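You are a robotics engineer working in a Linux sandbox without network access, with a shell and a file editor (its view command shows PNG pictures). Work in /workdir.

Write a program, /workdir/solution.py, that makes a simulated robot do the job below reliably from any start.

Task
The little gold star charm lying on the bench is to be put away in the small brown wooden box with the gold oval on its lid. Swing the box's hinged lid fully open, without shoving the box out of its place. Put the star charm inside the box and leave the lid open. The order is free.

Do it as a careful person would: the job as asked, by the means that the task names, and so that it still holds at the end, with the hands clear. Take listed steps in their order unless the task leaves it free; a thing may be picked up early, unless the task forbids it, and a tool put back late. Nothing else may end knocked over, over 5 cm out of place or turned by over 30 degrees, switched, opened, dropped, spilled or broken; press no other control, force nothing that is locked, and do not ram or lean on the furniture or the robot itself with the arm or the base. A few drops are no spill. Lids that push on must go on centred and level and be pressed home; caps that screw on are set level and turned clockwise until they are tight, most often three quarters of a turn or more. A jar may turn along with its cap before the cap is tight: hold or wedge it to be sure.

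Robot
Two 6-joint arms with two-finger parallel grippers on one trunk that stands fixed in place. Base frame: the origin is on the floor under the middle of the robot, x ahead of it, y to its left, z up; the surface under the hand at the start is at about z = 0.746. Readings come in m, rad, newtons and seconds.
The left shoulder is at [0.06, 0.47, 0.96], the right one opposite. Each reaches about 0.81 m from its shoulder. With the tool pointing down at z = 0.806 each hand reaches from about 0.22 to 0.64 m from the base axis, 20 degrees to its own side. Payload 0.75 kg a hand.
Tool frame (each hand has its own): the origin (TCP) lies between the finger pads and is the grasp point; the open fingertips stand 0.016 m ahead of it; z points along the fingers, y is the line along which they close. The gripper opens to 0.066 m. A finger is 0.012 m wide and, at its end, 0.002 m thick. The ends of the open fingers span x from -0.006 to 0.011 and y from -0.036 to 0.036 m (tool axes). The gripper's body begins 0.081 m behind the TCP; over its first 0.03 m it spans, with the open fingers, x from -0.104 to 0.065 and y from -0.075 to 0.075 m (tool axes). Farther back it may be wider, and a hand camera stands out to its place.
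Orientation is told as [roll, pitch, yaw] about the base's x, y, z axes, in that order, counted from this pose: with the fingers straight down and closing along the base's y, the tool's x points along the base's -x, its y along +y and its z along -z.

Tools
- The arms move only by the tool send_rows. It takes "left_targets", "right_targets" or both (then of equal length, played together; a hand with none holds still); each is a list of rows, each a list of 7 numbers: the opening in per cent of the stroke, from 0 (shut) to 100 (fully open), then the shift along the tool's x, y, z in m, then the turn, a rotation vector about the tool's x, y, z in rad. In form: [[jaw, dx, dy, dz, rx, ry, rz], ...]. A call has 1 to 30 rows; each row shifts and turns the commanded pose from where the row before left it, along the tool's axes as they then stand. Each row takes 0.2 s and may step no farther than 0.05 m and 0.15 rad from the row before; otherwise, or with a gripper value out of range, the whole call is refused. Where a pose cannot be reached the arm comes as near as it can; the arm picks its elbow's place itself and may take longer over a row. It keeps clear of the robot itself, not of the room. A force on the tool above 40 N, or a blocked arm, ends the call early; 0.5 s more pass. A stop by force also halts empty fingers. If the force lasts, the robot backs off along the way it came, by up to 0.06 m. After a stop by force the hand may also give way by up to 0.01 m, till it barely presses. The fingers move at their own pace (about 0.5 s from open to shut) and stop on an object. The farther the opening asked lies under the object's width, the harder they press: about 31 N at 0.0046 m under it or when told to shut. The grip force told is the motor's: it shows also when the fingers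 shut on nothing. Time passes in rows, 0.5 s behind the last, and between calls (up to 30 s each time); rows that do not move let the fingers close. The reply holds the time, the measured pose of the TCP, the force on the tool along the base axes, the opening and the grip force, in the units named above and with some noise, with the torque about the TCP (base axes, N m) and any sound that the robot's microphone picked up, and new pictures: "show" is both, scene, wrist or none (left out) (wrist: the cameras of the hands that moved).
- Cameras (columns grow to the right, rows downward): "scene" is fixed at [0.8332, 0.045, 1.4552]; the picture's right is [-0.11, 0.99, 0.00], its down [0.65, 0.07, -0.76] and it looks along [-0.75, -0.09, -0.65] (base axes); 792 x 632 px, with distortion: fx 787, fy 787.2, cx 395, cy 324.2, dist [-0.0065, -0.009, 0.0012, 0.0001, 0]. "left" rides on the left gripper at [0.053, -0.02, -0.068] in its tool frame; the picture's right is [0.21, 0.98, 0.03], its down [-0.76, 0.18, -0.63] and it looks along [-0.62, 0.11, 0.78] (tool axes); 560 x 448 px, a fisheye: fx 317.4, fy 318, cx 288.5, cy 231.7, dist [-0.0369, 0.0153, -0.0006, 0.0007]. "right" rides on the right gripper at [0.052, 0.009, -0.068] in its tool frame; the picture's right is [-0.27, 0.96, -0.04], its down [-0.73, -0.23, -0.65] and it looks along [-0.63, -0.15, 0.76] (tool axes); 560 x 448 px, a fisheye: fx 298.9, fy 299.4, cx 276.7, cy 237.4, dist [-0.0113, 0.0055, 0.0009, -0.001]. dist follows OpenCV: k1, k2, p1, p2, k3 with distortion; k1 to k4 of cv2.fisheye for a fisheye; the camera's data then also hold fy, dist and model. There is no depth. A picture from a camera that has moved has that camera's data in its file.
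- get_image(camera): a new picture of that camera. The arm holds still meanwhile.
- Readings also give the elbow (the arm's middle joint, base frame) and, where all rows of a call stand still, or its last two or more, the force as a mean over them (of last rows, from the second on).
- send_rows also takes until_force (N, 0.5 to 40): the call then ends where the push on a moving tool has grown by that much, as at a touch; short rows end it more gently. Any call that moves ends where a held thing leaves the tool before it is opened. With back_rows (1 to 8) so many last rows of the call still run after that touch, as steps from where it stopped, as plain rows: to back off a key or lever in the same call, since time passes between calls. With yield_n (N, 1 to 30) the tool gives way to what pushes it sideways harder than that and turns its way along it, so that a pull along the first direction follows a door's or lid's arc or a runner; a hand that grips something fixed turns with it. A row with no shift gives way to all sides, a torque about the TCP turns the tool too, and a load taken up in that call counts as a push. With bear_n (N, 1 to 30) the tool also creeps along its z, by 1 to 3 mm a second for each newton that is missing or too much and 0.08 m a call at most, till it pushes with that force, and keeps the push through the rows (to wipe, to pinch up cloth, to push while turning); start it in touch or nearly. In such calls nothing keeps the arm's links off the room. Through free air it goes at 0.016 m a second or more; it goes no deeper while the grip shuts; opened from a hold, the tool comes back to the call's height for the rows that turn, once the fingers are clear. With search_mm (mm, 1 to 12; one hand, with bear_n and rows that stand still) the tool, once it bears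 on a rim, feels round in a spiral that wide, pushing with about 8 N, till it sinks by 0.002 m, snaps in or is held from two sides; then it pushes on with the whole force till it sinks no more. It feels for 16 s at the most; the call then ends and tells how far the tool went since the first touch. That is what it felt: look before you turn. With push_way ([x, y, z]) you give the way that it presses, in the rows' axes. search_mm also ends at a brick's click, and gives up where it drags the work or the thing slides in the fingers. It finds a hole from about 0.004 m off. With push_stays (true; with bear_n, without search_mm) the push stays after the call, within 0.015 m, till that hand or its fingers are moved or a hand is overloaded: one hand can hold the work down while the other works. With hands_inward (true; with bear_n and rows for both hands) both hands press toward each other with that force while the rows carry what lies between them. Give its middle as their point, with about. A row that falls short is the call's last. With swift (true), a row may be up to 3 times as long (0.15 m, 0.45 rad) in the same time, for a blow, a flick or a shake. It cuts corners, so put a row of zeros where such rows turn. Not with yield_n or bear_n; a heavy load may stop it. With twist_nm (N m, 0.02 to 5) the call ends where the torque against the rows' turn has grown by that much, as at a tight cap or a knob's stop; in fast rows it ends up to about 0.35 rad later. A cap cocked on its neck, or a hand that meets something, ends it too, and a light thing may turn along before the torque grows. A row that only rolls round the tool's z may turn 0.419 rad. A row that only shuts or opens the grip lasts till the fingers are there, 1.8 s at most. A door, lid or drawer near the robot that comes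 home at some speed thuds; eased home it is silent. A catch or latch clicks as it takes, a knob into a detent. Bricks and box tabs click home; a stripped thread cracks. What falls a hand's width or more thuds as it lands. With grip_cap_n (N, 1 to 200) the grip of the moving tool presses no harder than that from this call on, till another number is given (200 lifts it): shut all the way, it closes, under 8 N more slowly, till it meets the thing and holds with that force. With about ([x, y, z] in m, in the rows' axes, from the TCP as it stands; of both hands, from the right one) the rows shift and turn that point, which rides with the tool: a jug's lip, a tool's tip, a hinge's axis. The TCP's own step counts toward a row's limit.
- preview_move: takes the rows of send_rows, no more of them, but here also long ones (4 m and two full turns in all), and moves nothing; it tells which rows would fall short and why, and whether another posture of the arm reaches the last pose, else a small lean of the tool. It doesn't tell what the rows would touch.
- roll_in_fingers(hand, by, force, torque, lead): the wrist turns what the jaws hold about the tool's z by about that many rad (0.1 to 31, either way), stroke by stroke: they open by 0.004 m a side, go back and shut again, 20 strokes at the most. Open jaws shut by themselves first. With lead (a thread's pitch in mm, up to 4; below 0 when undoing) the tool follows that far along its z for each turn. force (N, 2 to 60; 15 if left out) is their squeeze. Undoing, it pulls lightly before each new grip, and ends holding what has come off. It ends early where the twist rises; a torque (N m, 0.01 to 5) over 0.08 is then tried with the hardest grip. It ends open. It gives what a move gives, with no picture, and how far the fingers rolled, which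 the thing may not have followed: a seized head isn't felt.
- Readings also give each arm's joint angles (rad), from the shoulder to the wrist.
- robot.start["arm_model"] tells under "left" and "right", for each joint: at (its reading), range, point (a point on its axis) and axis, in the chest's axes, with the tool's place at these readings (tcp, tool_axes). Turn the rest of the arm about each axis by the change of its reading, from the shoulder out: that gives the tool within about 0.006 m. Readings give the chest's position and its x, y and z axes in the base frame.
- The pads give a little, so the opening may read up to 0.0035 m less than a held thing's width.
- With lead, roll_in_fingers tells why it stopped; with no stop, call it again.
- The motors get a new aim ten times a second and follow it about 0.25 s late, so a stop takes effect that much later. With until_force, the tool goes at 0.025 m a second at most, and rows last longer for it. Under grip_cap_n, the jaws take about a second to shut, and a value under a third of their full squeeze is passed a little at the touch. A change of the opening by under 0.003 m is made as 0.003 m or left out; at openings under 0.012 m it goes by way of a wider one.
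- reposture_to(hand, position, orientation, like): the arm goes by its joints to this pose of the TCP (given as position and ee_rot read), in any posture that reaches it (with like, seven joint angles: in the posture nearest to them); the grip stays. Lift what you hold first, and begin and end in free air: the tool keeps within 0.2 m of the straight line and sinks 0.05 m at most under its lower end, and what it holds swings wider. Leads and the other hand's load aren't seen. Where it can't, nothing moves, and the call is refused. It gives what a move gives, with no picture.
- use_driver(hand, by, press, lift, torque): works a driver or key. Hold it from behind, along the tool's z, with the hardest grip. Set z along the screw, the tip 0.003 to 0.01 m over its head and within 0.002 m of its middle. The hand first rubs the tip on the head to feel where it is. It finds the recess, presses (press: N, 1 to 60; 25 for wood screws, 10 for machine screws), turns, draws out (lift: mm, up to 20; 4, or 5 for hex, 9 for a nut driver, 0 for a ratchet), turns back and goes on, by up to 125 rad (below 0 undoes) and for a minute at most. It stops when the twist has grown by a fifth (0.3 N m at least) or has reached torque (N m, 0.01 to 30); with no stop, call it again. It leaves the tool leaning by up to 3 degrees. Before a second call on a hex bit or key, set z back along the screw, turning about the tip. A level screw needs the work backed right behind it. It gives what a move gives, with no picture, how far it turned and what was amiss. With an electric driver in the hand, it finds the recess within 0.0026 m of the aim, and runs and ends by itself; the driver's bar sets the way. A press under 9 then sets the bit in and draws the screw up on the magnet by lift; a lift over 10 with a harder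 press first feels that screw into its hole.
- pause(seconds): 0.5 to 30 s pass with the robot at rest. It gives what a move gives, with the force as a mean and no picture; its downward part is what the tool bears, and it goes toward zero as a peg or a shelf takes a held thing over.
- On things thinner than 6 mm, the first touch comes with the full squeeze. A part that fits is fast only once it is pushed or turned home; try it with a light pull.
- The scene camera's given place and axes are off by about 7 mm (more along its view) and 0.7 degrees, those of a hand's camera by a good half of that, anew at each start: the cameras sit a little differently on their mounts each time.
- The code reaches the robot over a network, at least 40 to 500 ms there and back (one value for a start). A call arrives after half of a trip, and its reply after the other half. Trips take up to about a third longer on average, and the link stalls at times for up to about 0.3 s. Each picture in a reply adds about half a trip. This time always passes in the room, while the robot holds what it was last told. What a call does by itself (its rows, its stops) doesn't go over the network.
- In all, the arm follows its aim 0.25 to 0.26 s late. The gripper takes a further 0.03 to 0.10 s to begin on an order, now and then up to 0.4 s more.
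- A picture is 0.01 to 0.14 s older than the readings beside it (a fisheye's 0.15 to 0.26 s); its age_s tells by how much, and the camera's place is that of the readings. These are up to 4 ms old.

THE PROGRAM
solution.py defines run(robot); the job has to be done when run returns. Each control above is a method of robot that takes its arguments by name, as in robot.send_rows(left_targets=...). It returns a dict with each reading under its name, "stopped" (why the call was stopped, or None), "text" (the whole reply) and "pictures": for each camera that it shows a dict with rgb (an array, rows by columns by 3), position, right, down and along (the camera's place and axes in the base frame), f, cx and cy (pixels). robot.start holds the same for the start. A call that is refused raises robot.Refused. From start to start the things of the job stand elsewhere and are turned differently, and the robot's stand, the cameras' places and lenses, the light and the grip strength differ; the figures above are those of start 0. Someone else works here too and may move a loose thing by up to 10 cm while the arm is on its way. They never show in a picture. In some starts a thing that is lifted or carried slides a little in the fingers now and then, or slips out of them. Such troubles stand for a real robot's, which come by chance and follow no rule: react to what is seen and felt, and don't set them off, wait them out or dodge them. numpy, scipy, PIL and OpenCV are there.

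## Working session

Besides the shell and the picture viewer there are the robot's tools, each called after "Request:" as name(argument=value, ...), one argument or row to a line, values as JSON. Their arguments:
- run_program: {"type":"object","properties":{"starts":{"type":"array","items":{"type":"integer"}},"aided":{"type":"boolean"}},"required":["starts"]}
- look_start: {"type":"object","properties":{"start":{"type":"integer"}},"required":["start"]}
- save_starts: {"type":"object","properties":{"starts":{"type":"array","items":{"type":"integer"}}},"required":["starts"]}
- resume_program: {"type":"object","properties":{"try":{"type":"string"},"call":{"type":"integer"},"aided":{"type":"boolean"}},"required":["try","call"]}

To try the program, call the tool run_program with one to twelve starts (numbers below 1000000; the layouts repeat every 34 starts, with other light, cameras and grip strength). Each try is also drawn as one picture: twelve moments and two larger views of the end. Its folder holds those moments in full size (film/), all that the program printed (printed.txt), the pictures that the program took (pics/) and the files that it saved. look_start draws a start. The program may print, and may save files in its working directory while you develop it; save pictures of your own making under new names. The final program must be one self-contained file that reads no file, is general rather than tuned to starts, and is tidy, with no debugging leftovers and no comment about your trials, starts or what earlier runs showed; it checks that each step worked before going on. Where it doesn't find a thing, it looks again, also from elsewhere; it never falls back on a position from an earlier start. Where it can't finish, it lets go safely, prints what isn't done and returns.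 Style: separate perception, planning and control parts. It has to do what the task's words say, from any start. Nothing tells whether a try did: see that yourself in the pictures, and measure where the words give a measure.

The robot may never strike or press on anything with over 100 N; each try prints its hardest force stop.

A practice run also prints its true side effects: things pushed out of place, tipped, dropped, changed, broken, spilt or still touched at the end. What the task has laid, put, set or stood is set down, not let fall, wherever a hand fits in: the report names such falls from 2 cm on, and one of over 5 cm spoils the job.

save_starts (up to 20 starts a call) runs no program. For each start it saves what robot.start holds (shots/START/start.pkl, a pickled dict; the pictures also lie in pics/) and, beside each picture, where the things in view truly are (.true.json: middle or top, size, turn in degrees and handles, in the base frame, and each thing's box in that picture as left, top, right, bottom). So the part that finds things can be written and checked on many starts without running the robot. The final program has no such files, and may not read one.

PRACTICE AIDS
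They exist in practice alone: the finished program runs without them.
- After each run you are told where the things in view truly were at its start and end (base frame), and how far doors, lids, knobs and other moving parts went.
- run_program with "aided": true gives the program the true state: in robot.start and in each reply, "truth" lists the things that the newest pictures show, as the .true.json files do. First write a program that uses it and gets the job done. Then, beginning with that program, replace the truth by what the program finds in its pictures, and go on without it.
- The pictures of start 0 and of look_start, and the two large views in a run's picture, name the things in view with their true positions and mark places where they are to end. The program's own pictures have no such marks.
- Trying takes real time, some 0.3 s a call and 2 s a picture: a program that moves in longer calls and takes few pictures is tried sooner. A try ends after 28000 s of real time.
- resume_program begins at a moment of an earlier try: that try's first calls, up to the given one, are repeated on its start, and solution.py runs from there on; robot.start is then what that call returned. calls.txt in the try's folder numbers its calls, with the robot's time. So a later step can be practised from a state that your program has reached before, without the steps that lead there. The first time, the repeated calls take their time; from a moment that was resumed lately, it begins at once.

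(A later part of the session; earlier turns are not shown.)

View /workdir/runs/064_start510/pics/100_right.png

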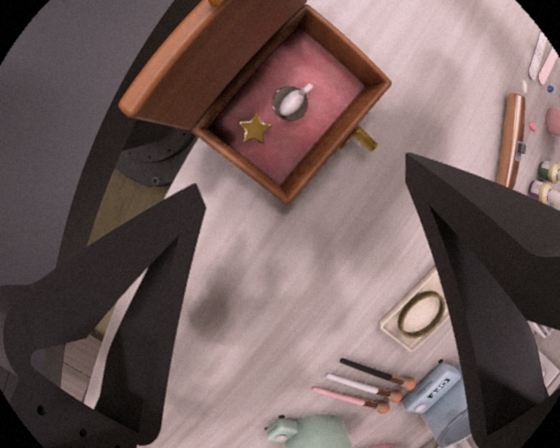

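Request:
run_program(
  starts=[512,513,514,515,516,517,518,519,520,521,522],
)

```text
start 512: the program ran to its end; ended at 454 s after 229 calls; force stops 0; side effects: none; picture: runs/065_start512/film.png
truly, at the start (base frame, m): music box lid middle [0.349, -0.005, 0.819], turned to -0.0 degrees (shut 0.0, open 100.0); star charm middle [0.335, -0.085, 0.754], turned -44.0 degrees; music box middle [0.349, -0.004, 0.782], turned -38.0 degrees; music box crank middle [0.324, -0.064, 0.781], turned to 0.5 degrees (shut 0.0, open 360.0); nail drill bit middle [0.493, 0.186, 0.763], turned to 0.0 degrees (shut 0.0, open 360.0); ring middle [0.506, 0.121, 0.758], turned -90.0 degrees; brush washer key middle [0.503, -0.152, 0.779], slid to -0.0 (shut 0.0, open 0.002); nail drill switch middle [0.481, 0.277, 0.781], slid to 0.0 (shut 0.0, open 0.008); bangle middle [0.524, 0.062, 0.76], turned -90.0 degrees; ring dish middle [0.524, 0.08, 0.757], turned -90.0 degrees; ring middle [0.544, 0.12, 0.759], turned -90.0 degrees; nail drill middle [0.481, 0.273, 0.764], turned -83.0 degrees; felt cleaning pad middle [0.551, 0.191, 0.765]; water jug middle [0.514, -0.319, 0.814], turned -157.0 degrees; brush washer mat middle [0.565, -0.18, 0.785], turned to -0.0 degrees (shut 0.0, open 360.0); make-up brush middle [0.517, -0.087, 0.761], turned -5.0 degrees
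truly, at the end (base frame, m): music box lid middle [0.386, 0.044, 0.857], turned to 99.6 degrees (shut 0.0, open 100.0); star charm middle [0.338, 0.033, 0.782], turned 13.0 degrees; music box middle [0.353, 0.001, 0.782], turned -37.0 degrees; bag sealer arm middle [0.326, -0.565, 0.818], turned to -0.0 degrees (shut 0.0, open 18.0); gel brush middle [0.57, 0.412, 0.831], turned -95.0 degrees; gel brush middle [0.572, 0.439, 0.831], turned -95.0 degrees; packing board middle [0.248, -0.556, 0.801], turned -95.0 degrees; loose nail tip middle [0.482, 0.413, 0.754], turned 30.0 degrees; water jug middle [0.514, -0.319, 0.814], turned -157.0 degrees; bag sealer middle [0.324, -0.582, 0.777], turned -95.0 degrees; tin of wax middle [0.518, -0.489, 0.768], turned -95.0 degrees; gel brush pot middle [0.571, 0.425, 0.794], turned -95.0 degrees; emery board middle [0.49, 0.512, 0.753], turned -92.0 degrees; tin of wax middle [0.524, -0.414, 0.768], turned -95.0 degrees; nail drill switch middle [0.481, 0.277, 0.781], slid to 0.0 (shut 0.0, open 0.008); loose nail tip middle [0.516, 0.4, 0.754], turned -75.0 degrees
truly, parts that move: music box lid turns from 0 (shut) to 100 (open) degrees: -0 at the start, -0 to 99.6 on the way, 99.6 at the end; music box crank turns from 0 (shut) to 360 (open) degrees: 0.5 at the start, 0.5 to 9.7 on the way, 9.7 at the end; nail drill bit turns from 0 (shut) to 360 (open) degrees: 0 at the start, 0 to 0 on the way, 0 at the end; brush washer key slides from 0 (shut) to 2 (open) mm: -0 at the start, -0 to -0 on the way, -0 at the end; nail drill switch slides from 0 (shut) to 8 (open) mm: 0 at the start, 0 to 0 on the way, 0 at the end; brush washer mat turns from 0 (shut) to 360 (open) degrees: -0 at the start, -0 to -0 on the way,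 -0 at the end; bag sealer arm turns from 0 (shut) to 18 (open) degrees: -0 at the start, -0 to -0 on the way, -0 at the end; music box swan turns from 0 (shut) to 360 (open) degrees: -0.1 at the start, -0.4 to 23 on the way, 23 at the end
Setback: the fingers have missed the tab.
The lid is open and the star lies in the box.

start 513: the program ran to its end; ended at 319 s after 156 calls; force stops 0; side effects: none; picture: runs/065_start513/film.png
truly, at the start (base frame, m): music box lid middle [0.303, 0.152, 0.822], turned to -0.0 degrees (shut 0.0, open 100.0); star charm middle [0.348, -0.269, 0.757], turned 166.0 degrees; music box middle [0.303, 0.152, 0.785], turned 179.0 degrees; brush washer key middle [0.46, -0.222, 0.782], slid to -0.0 (shut 0.0, open 0.002); make-up brush middle [0.537, -0.097, 0.764], turned -4.0 degrees; make-up brush middle [0.54, -0.056, 0.764], turned 9.0 degrees; music box crank middle [0.287, 0.214, 0.784], turned to 0.5 degrees (shut 0.0, open 360.0); brush washer mat middle [0.528, -0.227, 0.788], turned to -0.0 degrees (shut 0.0, open 360.0); make-up brush middle [0.535, -0.127, 0.764], turned -4.0 degrees; bangle middle [0.545, 0.033, 0.763], turned -85.0 degrees; brush washer middle [0.514, -0.226, 0.793], turned -94.0 degrees; ring dish middle [0.544, 0.05, 0.76], turned -85.0 degrees; nail drill switch middle [0.454, 0.29, 0.784], slid to 0.0 (shut 0.0, open 0.008); ultrasonic cleaner key middle [0.652, -0.1, 0.788], slid to -0.0 (shut 0.0, open 0.002); felt cleaning pad middle [0.564, 0.151, 0.767]; nail drill middle [0.456, 0.287, 0.767], turned -52.0 degrees
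truly, at the end (base frame, m): music box lid middle [0.303, 0.098, 0.86], turned to 100.0 degrees (shut 0.0, open 100.0); star charm middle [0.274, 0.152, 0.785], turned -62.0 degrees; music box middle [0.305, 0.151, 0.785], turned 178.0 degrees; water jug middle [0.501, -0.374, 0.817], turned -114.0 degrees; bag sealer arm middle [0.351, -0.608, 0.821], turned to -0.0 degrees (shut 0.0, open 18.0); gel brush middle [0.581, 0.399, 0.834], turned -94.0 degrees; gel brush middle [0.58, 0.372, 0.834], turned -94.0 degrees; nail drill switch middle [0.454, 0.29, 0.784], slid to 0.0 (shut 0.0, open 0.008); emery board middle [0.498, 0.472, 0.756], turned -91.0 degrees; loose nail tip middle [0.495, 0.383, 0.757], turned 44.0 degrees; tin of wax middle [0.547, -0.454, 0.771], turned -94.0 degrees; nail drill middle [0.456, 0.287, 0.767], turned -52.0 degrees; gel brush pot middle [0.58, 0.386, 0.797], turned -94.0 degrees; emery board middle [0.533, 0.485, 0.756], turned 79.0 degrees; tin of wax middle [0.542, -0.529, 0.771], turned -94.0 degrees; loose nail tip middle [0.527, 0.36, 0.757], turned -74.0 degrees
truly, parts that move: music box lid turns from 0 (shut) to 100 (open) degrees: -0 at the start, -0 to 100 on the way, 100 at the end; brush washer key slides from 0 (shut) to 2 (open) mm: -0 at the start, -0 to -0 on the way, -0 at the end; music box crank turns from 0 (shut) to 360 (open) degrees: 0.5 at the start, 0.5 to 3.6 on the way, 3.6 at the end; brush washer mat turns from 0 (shut) to 360 (open) degrees: -0 at the start, -0 to -0 on the way, -0 at the end; nail drill switch slides from 0 (shut) to 8 (open) mm: 0 at the start, 0 to 0 on the way, 0 at the end; ultrasonic cleaner key slides from 0 (shut) to 2 (open) mm: -0 at the start, -0 to -0 on the way,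 -0 at the end; bag sealer arm turns from 0 (shut) to 18 (open) degrees: -0 at the start, -0 to -0 on the way, -0 at the end; wax warmer dial turns from 0 (shut) to 120 (open) degrees: 0 at the start, 0 to 0 on the way, 0 at the end
Setback: the left hand was stopped: stopped in row 14 (left hand): the held thing left the tool; the commanded pose is now the measured one.
The lid is open and the star lies in the box.

start 514: the program ran to its end; ended at 141 s after 73 calls; force stops 0; side effects: none; picture: runs/065_start514/film.png
truly, at the start (base frame, m): music box lid middle [0.339, -0.028, 0.825], turned to 12.0 degrees (shut 0.0, open 100.0); star charm middle [0.276, -0.157, 0.751], turned 132.0 degrees; music box middle [0.34, -0.028, 0.779], turned 82.0 degrees; water jug middle [0.499, -0.409, 0.811], turned -116.0 degrees; brush washer key middle [0.495, -0.278, 0.776], slid to -0.0 (shut 0.0, open 0.002); brush washer mat middle [0.563, -0.276, 0.782], turned to -0.0 degrees (shut 0.0, open 360.0); brush washer middle [0.549, -0.277, 0.787], turned -88.0 degrees; wax warmer dial middle [0.641, -0.365, 0.788], turned to 0.0 degrees (shut 0.0, open 120.0); make-up brush middle [0.542, -0.164, 0.758], turned -6.0 degrees; make-up brush middle [0.545, -0.134, 0.758], turned -6.0 degrees; music box crank middle [0.404, -0.02, 0.778], turned to 0.5 degrees (shut 0.0, open 360.0); tin of wax middle [0.543, -0.491, 0.765], turned -96.0 degrees; make-up brush middle [0.548, -0.104, 0.758], turned -6.0 degrees; wax warmer lid middle [0.739, -0.376, 0.844], turned to -0.0 degrees (shut 0.0, open 100.0); ultrasonic cleaner key middle [0.66, -0.141, 0.782], slid to -0.0 (shut 0.0, open 0.002); tin of wax middle [0.535, -0.565, 0.765], turned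 -96.0 degrees
truly, at the end (base frame, m): music box lid middle [0.288, -0.019, 0.854], turned to 98.5 degrees (shut 0.0, open 100.0); star charm middle [0.334, -0.067, 0.779], turned 73.0 degrees; music box middle [0.34, -0.025, 0.779], turned 83.0 degrees; water jug middle [0.499, -0.409, 0.811], turned -116.0 degrees; bag sealer arm middle [0.342, -0.638, 0.815], turned to -0.0 degrees (shut 0.0, open 18.0); gel brush middle [0.606, 0.361, 0.828], turned -96.0 degrees; gel brush middle [0.604, 0.334, 0.828], turned -96.0 degrees; emery board middle [0.526, 0.436, 0.75], turned -93.0 degrees; brush washer key middle [0.495, -0.278, 0.776], slid to -0.0 (shut 0.0, open 0.002); tin of wax middle [0.543, -0.491, 0.765], turned -96.0 degrees; loose nail tip middle [0.516, 0.336, 0.751], turned 29.0 degrees; nail drill switch middle [0.492, 0.254, 0.778], slid to 0.0 (shut 0.0, open 0.008); emery board middle [0.561, 0.447, 0.75], turned -103.0 degrees; tin of wax middle [0.535, -0.565, 0.765], turned -96.0 degrees; nail drill middle [0.495, 0.252, 0.761], turned -40.0 degrees; brush washer mat middle [0.563, -0.276, 0.782], turned to -0.0 degrees (shut 0.0, open 360.0)
truly, parts that move: music box lid turns from 0 (shut) to 100 (open) degrees: 12 at the start, 11.9 to 98.7 on the way, 98.5 at the end; brush washer key slides from 0 (shut) to 2 (open) mm: -0 at the start, -0 to -0 on the way, -0 at the end; brush washer mat turns from 0 (shut) to 360 (open) degrees: -0 at the start, -0 to -0 on the way, -0 at the end; wax warmer dial turns from 0 (shut) to 120 (open) degrees: 0 at the start, 0 to 0 on the way, 0 at the end; music box crank turns from 0 (shut) to 360 (open) degrees: 0.5 at the start, 0.5 to 0.9 on the way, 0.9 at the end; wax warmer lid turns from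 0 (shut) to 100 (open) degrees: -0 at the start, -0 to -0 on the way, -0 at the end; ultrasonic cleaner key slides from 0 (shut) to 2 (open) mm: -0 at the start, -0 to -0 on the way, -0 at the end; nail drill switch slides from 0 (shut) to 8 (open) mm: 0 at the start, 0 to 0 on the way, 0 at the end
The lid is open and the star lies in the box.

start 515: the program ran to its end; ended at 172 s after 88 calls; force stops 0; side effects: none; picture: runs/065_start515/film.png
truly, at the start (base frame, m): music box lid middle [0.363, 0.138, 0.826], turned to 18.2 degrees (shut 0.0, open 100.0); star charm middle [0.292, -0.004, 0.748], turned 129.0 degrees; music box middle [0.362, 0.135, 0.776], turned -30.0 degrees; gel brush middle [0.501, 0.471, 0.825], turned -84.0 degrees; nail polish cap middle [0.519, 0.328, 0.8], turned -93.0 degrees; nail drill switch middle [0.379, 0.321, 0.775], slid to 0.0 (shut 0.0, open 0.008); gel brush middle [0.498, 0.498, 0.825], turned -84.0 degrees; nail polish cap middle [0.537, 0.377, 0.8], turned -81.0 degrees; nail polish cap middle [0.533, 0.413, 0.8], turned -108.0 degrees; nail drill middle [0.38, 0.317, 0.758], turned -72.0 degrees; music box crank middle [0.345, 0.073, 0.775], turned to 0.5 degrees (shut 0.0, open 360.0); nail polish bottle middle [0.519, 0.328, 0.769], turned -93.0 degrees; nail drill bit middle [0.407, 0.233, 0.757], turned to 0.0 degrees (shut 0.0, open 360.0); gel brush pot middle [0.5, 0.485, 0.788], turned -84.0 degrees; nail polish bottle middle [0.537, 0.377, 0.769], turned -81.0 degrees; nail polish bottle middle [0.533, 0.413, 0.769], turned -108.0 degrees
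truly, at the end (base frame, m): 
truly, parts that move: music box lid turns from 0 (shut) to 100 (open) degrees: 18.2 at the start, 18.1 to 99.1 on the way, 99.1 at the end; nail drill switch slides from 0 (shut) to 8 (open) mm: 0 at the start, 0 to 0 on the way, 0 at the end; music box crank turns from 0 (shut) to 360 (open) degrees: 0.5 at the start, 0.5 to 0.9 on the way, 0.9 at the end; nail drill bit turns from 0 (shut) to 360 (open) degrees: 0 at the start, 0 to 0 on the way, 0 at the end; music box swan turns from 0 (shut) to 360 (open) degrees: 0 at the start, -0.1 to 0 on the way, -0.1 at the end; bag sealer arm turns from 0 (shut) to 18 (open) degrees: -0 at the start, -0 to -0 on the way, -0 at the end; brush washer key slides from 0 (shut) to 2 (open) mm: -0 at the start, -0 to -0 on the way, -0 at the end; brush washer mat turns from 0 (shut) to 360 (open) degrees: -0 at the start, -0 to -0 on the way, -0 at the end
Setback: the star is not in sight.
The lid is open and the star lies in the box.

start 516: the program ran to its end; ended at 644 s after 346 calls; force stops 0; side effects: none; picture: runs/065_start516/film.png
truly, at the start (base frame, m): music box lid middle [0.317, 0.182, 0.815], turned to -0.0 degrees (shut 0.0, open 100.0); star charm middle [0.424, -0.153, 0.75], turned -70.0 degrees; music box middle [0.317, 0.182, 0.778], turned 45.0 degrees; nail drill switch middle [0.487, 0.311, 0.777], slid to 0.0 (shut 0.0, open 0.008); music box crank middle [0.372, 0.15, 0.777], turned to 0.5 degrees (shut 0.0, open 360.0); brush washer key middle [0.508, -0.138, 0.775], slid to -0.0 (shut 0.0, open 0.002); nail drill bit middle [0.447, 0.228, 0.759], turned to 0.0 degrees (shut 0.0, open 360.0); nail drill middle [0.485, 0.307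, 0.76], turned -116.0 degrees; nail polish cap middle [0.603, 0.304, 0.802], turned -91.0 degrees; gel brush middle [0.58, 0.464, 0.827], turned -89.0 degrees; nail polish cap middle [0.606, 0.367, 0.802], turned -87.0 degrees; brush washer mat middle [0.576, -0.137, 0.781], turned to -0.0 degrees (shut 0.0, open 360.0); brush washer middle [0.562, -0.137, 0.786], turned -89.0 degrees; nail polish cap middle [0.606, 0.403, 0.802], turned -114.0 degrees; gel brush middle [0.58, 0.491, 0.827], turned -89.0 degrees; felt cleaning pad middle [0.582, 0.243, 0.761]
truly, at the end (base frame, m): music box lid middle [0.28, 0.219, 0.853], turned to 99.2 degrees (shut 0.0, open 100.0); star charm middle [0.321, -0.061, 0.759], turned -2.0 degrees; music box middle [0.319, 0.183, 0.778], turned 47.0 degrees; bag sealer arm middle [0.429, -0.531, 0.814], turned to -0.0 degrees (shut 0.0, open 18.0); packing board middle [0.351, -0.529, 0.759], turned -89.0 degrees; gel brush middle [0.58, 0.464, 0.827], turned -89.0 degrees; gel brush middle [0.58, 0.491, 0.827], turned -89.0 degrees; loose nail tip middle [0.435, 0.493, 0.75], turned 2.0 degrees; bag sealer middle [0.429, -0.549, 0.773], turned -90.0 degrees; nail drill switch middle [0.487, 0.311, 0.777], slid to 0.0 (shut 0.0, open 0.008); loose nail tip middle [0.503, 0.462, 0.75], turned -80.0 degrees; nail drill middle [0.485, 0.307, 0.76], turned -116.0 degrees; gel brush pot middle [0.58, 0.478, 0.79], turned -89.0 degrees; nail polish cap middle [0.606, 0.403, 0.802], turned -114.0 degrees; emery board middle [0.491, 0.557, 0.749], turned -86.0 degrees; nail polish cap middle [0.606, 0.367, 0.802], turned -87.0 degrees
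truly, parts that move: music box lid turns from 0 (shut) to 100 (open) degrees: -0 at the start, -0 to 99.2 on the way, 99.2 at the end; nail drill switch slides from 0 (shut) to 8 (open) mm: 0 at the start, 0 to 0 on the way, 0 at the end; music box crank turns from 0 (shut) to 360 (open) degrees: 0.5 at the start, 0.5 to 3.8 on the way, 3.8 at the end; brush washer key slides from 0 (shut) to 2 (open) mm: -0 at the start, -0 to -0 on the way, -0 at the end; nail drill bit turns from 0 (shut) to 360 (open) degrees: 0 at the start, 0 to 0 on the way, 0 at the end; brush washer mat turns from 0 (shut) to 360 (open) degrees: -0 at the start, -0 to -0 on the way, -0 at the end; bag sealer arm turns from 0 (shut) to 18 (open) degrees: -0 at the start, -0 to -0 on the way, -0 at the end; music box swan turns from 0 (shut) to 360 (open) degrees: 0.1 at the start, 0 to 0.1 on the way, -0 at the end
Setback: the star is not in sight.
Setback: the left hand was stopped: stopped in row 28 (left hand): the held thing left the tool; the commanded pose is now the measured one.
Setback: the star is not in sight.
Setback: the work is not where it was.
Setback: the star is not in sight.
Setback: the work is not where it was.
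Setback: the work is not where it was.
Setback: the work is not where it was.
Setback: the fingers have missed the star.
Setback: the work is not where it was.
Setback: the fingers have missed the star.
Setback: the star is not in sight.
Setback: the work is not where it was.
Setback: the star is not in sight.
Setback: the star is not in sight.
Setback: the star is not in sight.
Not done: the star is not in the box.

start 517: the program ran to its end; ended at 220 s after 110 calls; force stops 0; side effects: none; picture: runs/065_start517/film.png
truly, at the start (base frame, m): music box lid middle [0.373, 0.198, 0.824], turned to 13.1 degrees (shut 0.0, open 100.0); star charm middle [0.419, -0.145, 0.75], turned -118.0 degrees; music box middle [0.373, 0.197, 0.778], turned 24.0 degrees; brush washer key middle [0.471, -0.099, 0.775], slid to -0.0 (shut 0.0, open 0.002); brush washer mat middle [0.538, -0.092, 0.78], turned to -0.0 degrees (shut 0.0, open 360.0); music box swan middle [0.373, 0.197, 0.782], turned to 0.0 degrees (shut 0.0, open 360.0); make-up brush middle [0.472, 0.029, 0.757], turned 13.0 degrees; brush washer middle [0.525, -0.093, 0.785], turned -85.0 degrees; music box crank middle [0.414, 0.147, 0.777], turned to 0.5 degrees (shut 0.0, open 360.0); nail drill switch middle [0.383, 0.367, 0.776], slid to 0.0 (shut 0.0, open 0.008); nail polish cap middle [0.494, 0.383, 0.802], turned -68.0 degrees; nail drill bit middle [0.421, 0.283, 0.758], turned to 0.0 degrees (shut 0.0, open 360.0); nail drill middle [0.385, 0.363, 0.759], turned -66.0 degrees; make-up brush middle [0.529, 0.007, 0.757], turned 5.0 degrees; water jug middle [0.536, -0.242, 0.809], turned -105.0 degrees; make-up brush middle [0.502, 0.09, 0.757], turned 4.0 degrees
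truly, at the end (base frame, m): music box lid middle [0.35, 0.248, 0.852], turned to 99.3 degrees (shut 0.0, open 100.0); star charm middle [0.335, 0.191, 0.778], turned -53.0 degrees; music box middle [0.372, 0.199, 0.778], turned 24.0 degrees; bag sealer arm middle [0.427, -0.497, 0.813], turned to -0.0 degrees (shut 0.0, open 18.0); gel brush middle [0.491, 0.508, 0.826], turned -85.0 degrees; gel brush middle [0.488, 0.534, 0.826], turned -85.0 degrees; nail polish cap middle [0.494, 0.383, 0.802], turned -68.0 degrees; nail drill switch middle [0.383, 0.367, 0.776], slid to 0.0 (shut 0.0, open 0.008); nail polish cap middle [0.522, 0.449, 0.802], turned -109.0 degrees; nail polish cap middle [0.525, 0.413, 0.802], turned -82.0 degrees; packing board middle [0.349, -0.502, 0.759], turned -84.0 degrees; nail drill middle [0.385, 0.363, 0.759], turned -66.0 degrees; gel brush pot middle [0.49, 0.521, 0.789], turned -85.0 degrees; bag sealer middle [0.428, -0.515, 0.772], turned -85.0 degrees; loose nail tip middle [0.405, 0.493, 0.749], turned 40.0 degrees; loose nail tip middle [0.441, 0.486, 0.749], turned -65.0 degrees
truly, parts that move: music box lid turns from 0 (shut) to 100 (open) degrees: 13.1 at the start, 13 to 99.3 on the way, 99.3 at the end; brush washer key slides from 0 (shut) to 2 (open) mm: -0 at the start, -0 to -0 on the way, -0 at the end; brush washer mat turns from 0 (shut) to 360 (open) degrees: -0 at the start, -0 to -0 on the way, -0 at the end; music box swan turns from 0 (shut) to 360 (open) degrees: 0 at the start, 0 to 0 on the way, -0 at the end; music box crank turns from 0 (shut) to 360 (open) degrees: 0.5 at the start, 0.5 to 0.7 on the way, 0.7 at the end; nail drill switch slides from 0 (shut) to 8 (open) mm: 0 at the start, 0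 to 0 on the way, 0 at the end; nail drill bit turns from 0 (shut) to 360 (open) degrees: 0 at the start, 0 to 0 on the way, 0 at the end; bag sealer arm turns from 0 (shut) to 18 (open) degrees: -0 at the start, -0 to -0 on the way, -0 at the end
The lid is open and the star lies in the box.

start 518: the program ran to its end; ended at 166 s after 98 calls; force stops 0; side effects: none; picture: runs/065_start518/film.png
truly, at the start (base frame, m): music box lid middle [0.382, 0.213, 0.826], turned to 9.1 degrees (shut 0.0, open 100.0); star charm middle [0.368, -0.005, 0.755], turned -41.0 degrees; music box middle [0.382, 0.212, 0.783], turned 10.0 degrees; gel brush middle [0.559, 0.446, 0.832], turned -92.0 degrees; gel brush middle [0.56, 0.473, 0.832], turned -92.0 degrees; music box crank middle [0.41, 0.154, 0.782], turned to 0.5 degrees (shut 0.0, open 360.0); loose nail tip middle [0.472, 0.442, 0.754], turned 33.0 degrees; nail drill switch middle [0.471, 0.307, 0.782], slid to 0.0 (shut 0.0, open 0.008); brush washer key middle [0.464, -0.153, 0.78], slid to -0.0 (shut 0.0, open 0.002); gel brush pot middle [0.559, 0.46, 0.794], turned -92.0 degrees; nail polish cap middle [0.582, 0.384, 0.807], turned -116.0 degrees; nail polish cap middle [0.539, 0.3, 0.807], turned -61.0 degrees; loose nail tip middle [0.507, 0.431, 0.754], turned -72.0 degrees; emery board middle [0.474, 0.542, 0.754], turned -89.0 degrees; nail drill middle [0.472, 0.304, 0.765], turned -66.0 degrees; nail polish cap middle [0.585, 0.338, 0.807], turned -102.0 degrees
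truly, at the end (base frame, m): music box lid middle [0.374, 0.268, 0.858], turned to 99.1 degrees (shut 0.0, open 100.0); star charm middle [0.346, 0.23, 0.783], turned -4.0 degrees; music box middle [0.383, 0.216, 0.783], turned 10.0 degrees; bag sealer arm middle [0.371, -0.542, 0.818], turned to -0.0 degrees (shut 0.0, open 18.0); gel brush middle [0.559, 0.446, 0.832], turned -92.0 degrees; gel brush middle [0.56, 0.473, 0.832], turned -92.0 degrees; bag sealer middle [0.371, -0.56, 0.778], turned -92.0 degrees; packing board middle [0.293, -0.538, 0.764], turned -91.0 degrees; loose nail tip middle [0.472, 0.442, 0.754], turned 33.0 degrees; nail drill switch middle [0.471, 0.307, 0.782], slid to 0.0 (shut 0.0, open 0.008); water jug middle [0.511, -0.303, 0.814], turned -112.0 degrees; gel brush pot middle [0.559, 0.46, 0.794], turned -92.0 degrees; nail polish cap middle [0.582, 0.384, 0.807], turned -116.0 degrees; nail polish cap middle [0.539, 0.3, 0.807], turned -61.0 degrees; loose nail tip middle [0.507, 0.431, 0.754], turned -72.0 degrees; nail drill middle [0.472, 0.304, 0.765], turned -66.0 degrees
truly, parts that move: music box lid turns from 0 (shut) to 100 (open) degrees: 9.1 at the start, 8.8 to 99.1 on the way, 99.1 at the end; music box crank turns from 0 (shut) to 360 (open) degrees: 0.5 at the start, 0.5 to 0.8 on the way, 0.8 at the end; nail drill switch slides from 0 (shut) to 8 (open) mm: 0 at the start, 0 to 0 on the way, 0 at the end; brush washer key slides from 0 (shut) to 2 (open) mm: -0 at the start, -0 to -0 on the way, -0 at the end; bag sealer arm turns from 0 (shut) to 18 (open) degrees: -0 at the start, -0 to -0 on the way, -0 at the end; nail drill bit turns from 0 (shut) to 360 (open) degrees: 0 at the start, 0 to 0 on the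 way, 0 at the end; music box swan turns from 0 (shut) to 360 (open) degrees: 0 at the start, -0.1 to 0 on the way, -0.1 at the end; brush washer mat turns from 0 (shut) to 360 (open) degrees: -0 at the start, -0 to -0 on the way, -0 at the end
The lid is open and the star lies in the box.

start 519: the program ran to its end; ended at 197 s after 101 calls; force stops 0; side effects: none; picture: runs/065_start519/film.png
truly, at the start (base frame, m): music box lid middle [0.3, 0.078, 0.828], turned to 7.4 degrees (shut 0.0, open 100.0); star charm middle [0.324, -0.109, 0.758], turned -41.0 degrees; music box middle [0.299, 0.078, 0.786], turned -104.0 degrees; nail drill bit middle [0.404, 0.297, 0.766], turned to 0.0 degrees (shut 0.0, open 360.0); nail drill switch middle [0.471, 0.359, 0.785], slid to 0.0 (shut 0.0, open 0.008); music box crank middle [0.235, 0.076, 0.785], turned to 0.5 degrees (shut 0.0, open 360.0); nail drill middle [0.469, 0.357, 0.768], turned -137.0 degrees; nail polish cap middle [0.579, 0.352, 0.81], turned -41.0 degrees; ring middle [0.548, 0.199, 0.762], turned -81.0 degrees; brush washer key middle [0.597, -0.077, 0.783], slid to -0.0 (shut 0.0, open 0.002); felt cleaning pad middle [0.591, 0.27, 0.768]; ring middle [0.583, 0.205, 0.762], turned -81.0 degrees; nail polish bottle middle [0.579, 0.352, 0.779], turned -41.0 degrees; ring dish middle [0.572, 0.161, 0.761], turned -81.0 degrees; water jug middle [0.594, -0.259, 0.818], turned -107.0 degrees; bangle middle [0.574, 0.143, 0.763], turned -81.0 degrees
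truly, at the end (base frame, m): music box lid middle [0.354, 0.061, 0.861], turned to 99.4 degrees (shut 0.0, open 100.0); star charm middle [0.307, 0.038, 0.786], turned -48.0 degrees; music box middle [0.302, 0.072, 0.786], turned -103.0 degrees; bag sealer arm middle [0.474, -0.51, 0.821], turned to -0.0 degrees (shut 0.0, open 18.0); packing board middle [0.396, -0.512, 0.767], turned -87.0 degrees; nail drill switch middle [0.471, 0.359, 0.785], slid to 0.0 (shut 0.0, open 0.008); gel brush middle [0.579, 0.491, 0.835], turned -87.0 degrees; gel brush middle [0.577, 0.518, 0.835], turned -87.0 degrees; nail drill middle [0.469, 0.357, 0.768], turned -137.0 degrees; bag sealer middle [0.475, -0.528, 0.781], turned -87.0 degrees; loose nail tip middle [0.492, 0.48, 0.757], turned 38.0 degrees; nail drill bit middle [0.404, 0.297, 0.766], turned to 0.0 degrees (shut 0.0, open 360.0); nail polish cap middle [0.579, 0.352, 0.81], turned -41.0 degrees; loose nail tip middle [0.528, 0.472, 0.757], turned -67.0 degrees; gel brush pot middle [0.578, 0.504, 0.798], turned -87.0 degrees; nail polish cap middle [0.607, 0.431, 0.81], turned -111.0 degrees
truly, parts that move: music box lid turns from 0 (shut) to 100 (open) degrees: 7.4 at the start, 7.3 to 99.4 on the way, 99.4 at the end; nail drill bit turns from 0 (shut) to 360 (open) degrees: 0 at the start, 0 to 0 on the way, 0 at the end; nail drill switch slides from 0 (shut) to 8 (open) mm: 0 at the start, 0 to 0 on the way, 0 at the end; music box crank turns from 0 (shut) to 360 (open) degrees: 0.5 at the start, 0.5 to 3.6 on the way, 3.6 at the end; brush washer key slides from 0 (shut) to 2 (open) mm: -0 at the start, -0 to -0 on the way, -0 at the end; bag sealer arm turns from 0 (shut) to 18 (open) degrees: -0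 at the start, -0 to -0 on the way, -0 at the end; music box swan turns from 0 (shut) to 360 (open) degrees: 0 at the start, -0.3 to 0 on the way, -0.3 at the end
Setback: the work is not where it was.
The lid is open and the star lies in the box.

start 520: the program ran to its end; ended at 251 s after 158 calls; force stops 0; side effects: none; picture: runs/065_start520/film.png
truly, at the start (base frame, m): music box lid middle [0.368, 0.142, 0.822], turned to -0.0 degrees (shut 0.0, open 100.0); star charm middle [0.377, -0.089, 0.757], turned 3.0 degrees; music box middle [0.368, 0.142, 0.785], turned -67.0 degrees; music box crank middle [0.317, 0.102, 0.784], turned to 0.5 degrees (shut 0.0, open 360.0); nail drill switch middle [0.437, 0.296, 0.784], slid to 0.0 (shut 0.0, open 0.008); brush washer key middle [0.466, -0.205, 0.782], slid to -0.0 (shut 0.0, open 0.002); nail polish cap middle [0.53, 0.235, 0.809], turned -33.0 degrees; nail polish cap middle [0.51, 0.323, 0.809], turned -39.0 degrees; nail drill middle [0.438, 0.293, 0.767], turned -66.0 degrees; nail drill bit middle [0.474, 0.212, 0.765], turned to 0.0 degrees (shut 0.0, open 360.0); make-up brush middle [0.512, -0.038, 0.764], turned 2.0 degrees; gel brush middle [0.534, 0.398, 0.834], turned -89.0 degrees; brush washer mat middle [0.534, -0.204, 0.787], turned to -0.0 degrees (shut 0.0, open 360.0); make-up brush middle [0.532, -0.074, 0.764], turned 1.0 degrees; nail polish bottle middle [0.53, 0.235, 0.777], turned -33.0 degrees; brush washer middle [0.52, -0.204, 0.792], turned -89.0 degrees
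truly, at the end (base frame, m): music box lid middle [0.419, 0.159, 0.86], turned to 98.6 degrees (shut 0.0, open 100.0); star charm middle [0.397, 0.14, 0.785], turned 90.0 degrees; music box middle [0.371, 0.14, 0.785], turned -68.0 degrees; gel brush middle [0.534, 0.425, 0.834], turned -89.0 degrees; gel brush middle [0.534, 0.398, 0.834], turned -89.0 degrees; bag sealer arm middle [0.39, -0.598, 0.82], turned to -0.0 degrees (shut 0.0, open 18.0); water jug middle [0.519, -0.352, 0.816], turned -109.0 degrees; gel brush pot middle [0.534, 0.411, 0.796], turned -89.0 degrees; nail drill switch middle [0.437, 0.296, 0.784], slid to 0.0 (shut 0.0, open 0.008); loose nail tip middle [0.448, 0.39, 0.756], turned 36.0 degrees; emery board middle [0.445, 0.491, 0.756], turned 94.0 degrees; nail polish cap middle [0.56, 0.337, 0.809], turned -114.0 degrees; emery board middle [0.479, 0.506, 0.756], turned -96.0 degrees; packing board middle [0.311, -0.597, 0.766], turned -89.0 degrees; nail drill middle [0.438, 0.293, 0.767], turned -66.0 degrees; bag sealer middle [0.39, -0.616, 0.78], turned -89.0 degrees
truly, parts that move: music box lid turns from 0 (shut) to 100 (open) degrees: -0 at the start, -0 to 98.8 on the way, 98.6 at the end; music box crank turns from 0 (shut) to 360 (open) degrees: 0.5 at the start, 0.5 to 4.8 on the way, 4.8 at the end; nail drill switch slides from 0 (shut) to 8 (open) mm: 0 at the start, 0 to 0 on the way, 0 at the end; brush washer key slides from 0 (shut) to 2 (open) mm: -0 at the start, -0 to -0 on the way, -0 at the end; nail drill bit turns from 0 (shut) to 360 (open) degrees: 0 at the start, 0 to 0 on the way, 0 at the end; brush washer mat turns from 0 (shut) to 360 (open) degrees: -0 at the start, -0 to -0 on the way, -0 at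 the end; bag sealer arm turns from 0 (shut) to 18 (open) degrees: -0 at the start, -0 to -0 on the way, -0 at the end; music box swan turns from 0 (shut) to 360 (open) degrees: 0 at the start, -1.3 to 0 on the way, -1.3 at the end
Setback: the work is not where it was.
Setback: the left hand was stopped: stopped in row 29 (left hand): the held thing left the tool; the commanded pose is now the measured one.
The lid is open and the star lies in the box.

start 521: the program ran to its end; ended at 202 s after 92 calls; force stops 0; side effects: none; picture: runs/065_start521/film.png
truly, at the start (base frame, m): music box lid middle [0.302, -0.064, 0.828], turned to 17.3 degrees (shut 0.0, open 100.0); star charm middle [0.235, -0.204, 0.751], turned 62.0 degrees; music box middle [0.303, -0.062, 0.779], turned 153.0 degrees; music box crank middle [0.316, 0.001, 0.778], turned to 0.5 degrees (shut 0.0, open 360.0); water jug middle [0.424, -0.381, 0.81], turned -122.0 degrees; brush washer key middle [0.403, -0.236, 0.776], slid to -0.0 (shut 0.0, open 0.002); brush washer mat middle [0.471, -0.234, 0.781], turned to -0.0 degrees (shut 0.0, open 360.0); brush washer middle [0.457, -0.235, 0.786], turned -89.0 degrees; ring middle [0.529, 0.076, 0.754], turned -99.0 degrees; bangle middle [0.537, 0.016, 0.756], turned -99.0 degrees; ring dish middle [0.54, 0.033, 0.753], turned -99.0 degrees; felt cleaning pad middle [0.557, 0.123, 0.761]; nail drill switch middle [0.474, 0.27, 0.777], slid to 0.0 (shut 0.0, open 0.008); ring middle [0.565, 0.071, 0.755], turned -99.0 degrees; nail drill middle [0.477, 0.268, 0.76], turned -36.0 degrees; make-up brush middle [0.516, -0.154, 0.758], turned -6.0 degrees
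truly, at the end (base frame, m): music box lid middle [0.278, -0.114, 0.853], turned to 100.0 degrees (shut 0.0, open 100.0); music box middle [0.303, -0.066, 0.779], turned 152.0 degrees; water jug middle [0.424, -0.381, 0.81], turned -122.0 degrees; bag sealer arm middle [0.313, -0.626, 0.814], turned to -0.0 degrees (shut 0.0, open 18.0); gel brush middle [0.585, 0.37, 0.827], turned -96.0 degrees; gel brush middle [0.582, 0.344, 0.827], turned -96.0 degrees; tin of wax middle [0.515, -0.481, 0.765], turned -96.0 degrees; emery board middle [0.505, 0.446, 0.75], turned -93.0 degrees; nail drill switch middle [0.474, 0.27, 0.777], slid to 0.0 (shut 0.0, open 0.008); loose nail tip middle [0.494, 0.347, 0.75], turned 29.0 degrees; tin of wax middle [0.507, -0.555, 0.765], turned -96.0 degrees; brush washer key middle [0.403, -0.236, 0.776], slid to -0.0 (shut 0.0, open 0.002); emery board middle [0.54, 0.457, 0.75], turned -103.0 degrees; gel brush pot middle [0.583, 0.357, 0.79], turned -96.0 degrees; nail drill middle [0.477, 0.268, 0.76], turned -36.0 degrees; brush washer mat middle [0.471, -0.234, 0.781], turned to -0.0 degrees (shut 0.0, open 360.0)
truly, parts that move: music box lid turns from 0 (shut) to 100 (open) degrees: 17.3 at the start, 17.3 to 100 on the way, 100 at the end; music box crank turns from 0 (shut) to 360 (open) degrees: 0.5 at the start, 0.5 to 0.7 on the way, 0.7 at the end; brush washer key slides from 0 (shut) to 2 (open) mm: -0 at the start, -0 to -0 on the way, -0 at the end; brush washer mat turns from 0 (shut) to 360 (open) degrees: -0 at the start, -0 to -0 on the way, -0 at the end; nail drill switch slides from 0 (shut) to 8 (open) mm: 0 at the start, 0 to 0 on the way, 0 at the end; bag sealer arm turns from 0 (shut) to 18 (open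) degrees: -0 at the start, -0 to -0 on the way, -0 at the end; music box swan turns from 0 (shut) to 360 (open) degrees: 0 at the start, -0.1 to 0 on the way, -0.1 at the end
The lid is open and the star lies in the box.

start 522: the program ran to its end; ended at 163 s after 90 calls; force stops 0; side effects: none; picture: runs/065_start522/film.png
truly, at the start (base frame, m): music box lid middle [0.373, 0.126, 0.818], turned to 9.8 degrees (shut 0.0, open 100.0); star charm middle [0.314, -0.077, 0.746], turned -152.0 degrees; music box middle [0.372, 0.126, 0.774], turned -164.0 degrees; nail drill switch middle [0.443, 0.317, 0.773], slid to 0.0 (shut 0.0, open 0.008); music box crank middle [0.338, 0.181, 0.773], turned to 0.5 degrees (shut 0.0, open 360.0); nail drill middle [0.446, 0.315, 0.756], turned -43.0 degrees; music box swan middle [0.372, 0.126, 0.778], turned to 0.0 degrees (shut 0.0, open 360.0); nail polish cap middle [0.569, 0.294, 0.798], turned -76.0 degrees; gel brush middle [0.557, 0.45, 0.823], turned -92.0 degrees; nail drill bit middle [0.511, 0.255, 0.754], turned to 0.0 degrees (shut 0.0, open 360.0); nail polish cap middle [0.578, 0.351, 0.798], turned -90.0 degrees; nail polish cap middle [0.579, 0.387, 0.798], turned -117.0 degrees; gel brush middle [0.558, 0.477, 0.823], turned -92.0 degrees; felt cleaning pad middle [0.547, 0.229, 0.756]; brush washer key middle [0.453, -0.148, 0.771], slid to -0.0 (shut 0.0, open 0.002); nail polish bottle middle [0.569, 0.294, 0.767], turned -76.0 degrees
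truly, at the end (base frame, m): music box lid middle [0.388, 0.072, 0.849], turned to 99.4 degrees (shut 0.0, open 100.0); star charm middle [0.335, 0.103, 0.774], turned -89.0 degrees; music box middle [0.373, 0.123, 0.774], turned -163.0 degrees; bag sealer arm middle [0.355, -0.536, 0.809], turned to -0.0 degrees (shut 0.0, open 18.0); nail drill switch middle [0.443, 0.317, 0.773], slid to 0.0 (shut 0.0, open 0.008); bag sealer middle [0.354, -0.554, 0.769], turned -92.0 degrees; water jug middle [0.498, -0.298, 0.806], turned -112.0 degrees; loose nail tip middle [0.469, 0.447, 0.745], turned 33.0 degrees; packing board middle [0.277, -0.531, 0.755], turned -92.0 degrees; nail drill middle [0.446, 0.315, 0.756], turned -43.0 degrees; gel brush pot middle [0.557, 0.463, 0.786], turned -92.0 degrees; nail polish cap middle [0.579, 0.387, 0.798], turned -117.0 degrees; tin of wax middle [0.544, -0.452, 0.76], turned -92.0 degrees; emery board middle [0.473, 0.547, 0.745], turned -89.0 degrees; nail polish cap middle [0.578, 0.351, 0.798], turned -90.0 degrees; tin of wax middle [0.547, -0.377, 0.76], turned -92.0 degrees
truly, parts that move: music box lid turns from 0 (shut) to 100 (open) degrees: 9.8 at the start, 9.7 to 99.4 on the way, 99.4 at the end; nail drill switch slides from 0 (shut) to 8 (open) mm: 0 at the start, 0 to 0 on the way, 0 at the end; music box crank turns from 0 (shut) to 360 (open) degrees: 0.5 at the start, 0.5 to 0.7 on the way, 0.7 at the end; music box swan turns from 0 (shut) to 360 (open) degrees: 0 at the start, -0.1 to 0 on the way, -0.1 at the end; nail drill bit turns from 0 (shut) to 360 (open) degrees: 0 at the start, 0 to 0 on the way, 0 at the end; brush washer key slides from 0 (shut) to 2 (open) mm: -0 at the start, -0 to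 -0 on the way, -0 at the end; bag sealer arm turns from 0 (shut) to 18 (open) degrees: -0 at the start, -0 to -0 on the way, -0 at the end; brush washer mat turns from 0 (shut) to 360 (open) degrees: -0 at the start, -0 to -0 on the way, -0 at the end
The lid is open and the star lies in the box.
```

```bash
cd /workdir; cmp solution.py dev/lib.py && echo same; ls runs/065_start516/pics | grep png | tr '\n' ' '; echo; ls runs/065_start515/pics | grep png | tail -2; ls runs/065_start521/pics | grep png | tail -2; cat dev/v.py; grep -n -i "left the tool" runs/065_start516/calls.txt | cut -c1-200; sed -n 170,215p runs/065_start516/calls.txt | cut -c1-120
```

```text
same
000_left.png 000_right.png 000_scene.png 001_scene.png 002_left.png 003_right.png 007_left.png 011_left.png 017_right.png 024_right.png 027_right.png 034_left.png 037_left.png 039_left.png 043_left.png 052_left.png 066_left.png 069_left.png 073_left.png 089_left.png 098_left.png 100_left.png 107_left.png 114_left.png 116_left.png 124_left.png 131_left.png 133_left.png 138_left.png 142_left.png 143_scene.png 144_left.png 145_right.png 153_right.png 156_right.png 157_scene.png 158_left.png 159_right.png 161_scene.png 162_left.png 163_right.png 165_left.png 167_left.png 174_left.png 176_left.png 186_left.png 197_left.png 203_left.png 204_scene.png 205_left.png 206_right.png 214_left.png 215_scene.png 216_left.png 217_right.png 223_left.png 230_left.png 231_scene.png 232_left.png 233_right.png 241_left.png 247_left.png 254_left.png 260_left.png 263_left.png 271_left.png 281_left.png 291_left.png 298_left.png 300_left.png 308_left.png 318_left.png 319_scene.png 320_left.png 321_right.png 323_scene.png 324_left.png 325_right.png 327_left.png 329_left.png 335_left.png 338_left.png 345_left.png 346_scene.png 347_left.png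 348_right.png 351_scene.png 352_left.png 353_right.png 355_left.png 357_left.png 363_left.png 364_scene.png 365_left.png 366_right.png 369_scene.png 370_left.png 371_right.png 373_left.png 375_left.png 381_left.png 383_left.png 
099_left.png
106_left.png
107_right.png
115_right.png
# usage: v.py run:call ...
from util import *
ims=[]
for a in sys.argv[1:]:
    d,i=a.split(':');D=pickle.load(open(glob.glob('runs/'+d.replace('_','_start'))[0]+'/log.pkl','rb'))
    for k in i.split(','):
        for p in D['log'][int(k)-1]['r']['pictures'].values(): ims.append(np.ascontiguousarray(p['rgb'][...,::-1]))
n=min(4,len(ims));cv2.imwrite('view/a.png',montage(ims,n,min(560,1400//n)))
170 274.9 s send_rows
171 287.0 s send_rows
172 288.0 s send_rows
173 292.5 s send_rows
174 292.6 s get_image
175 292.9 s get_image
176 293.3 s get_image
177 293.5 s get_image
178 306.2 s send_rows
179 307.8 s send_rows
180 308.9 s send_rows
181 310.1 s send_rows
182 311.3 s send_rows
183 312.5 s send_rows
184 312.6 s get_image
185 313.0 s get_image
186 313.4 s get_image
187 313.5 s get_image
188 324.4 s send_rows
189 325.6 s send_rows
190 326.8 s send_rows
191 328.0 s send_rows
192 329.2 s send_rows
193 329.2 s get_image
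194 339.5 s send_rows
195 340.7 s send_rows
196 341.9 s send_rows
197 343.1 s send_rows
198 344.2 s send_rows
199 344.3 s get_image
200 344.8 s get_image
201 345.1 s get_image
202 345.2 s get_image
203 357.4 s send_rows
204 358.2 s send_rows
205 359.4 s send_rows
206 360.6 s send_rows
207 361.8 s send_rows
208 362.9 s send_rows
209 363.0 s get_image
210 374.0 s send_rows
211 375.2 s send_rows
212 376.5 s send_rows
213 377.6 s send_rows
214 378.8 s send_rows
215 378.9 s get_image
```

```bash
cd /workdir && cat > dev/mp.py <<'EOF'
import sys,cv2,numpy as np
ims=[]
for a in sys.argv[1:]:
    d,i=a.split(':')
    for k in i.split(','):
        import glob
        f=glob.glob('runs/%s/pics/%03d_*.png'%(d.replace('_','_start'),int(k)))[0]
        im=cv2.resize(cv2.imread(f),(420,336)); cv2.putText(im,d+':'+k,(5,20),0,0.6,(0,255,0),2); ims.append(im)
n=min(4,len(ims))
while len(ims)%n: ims.append(0*ims[0])
cv2.imwrite('view/a.png',np.vstack([np.hstack(ims[i:i+n]) for i in range(0,len(ims),n)]))
EOF
python dev/mp.py 065_515:106 065_521:115 065_516:186,203,214,230,260,263,298,300,338,383
```

```text
(no output)
```

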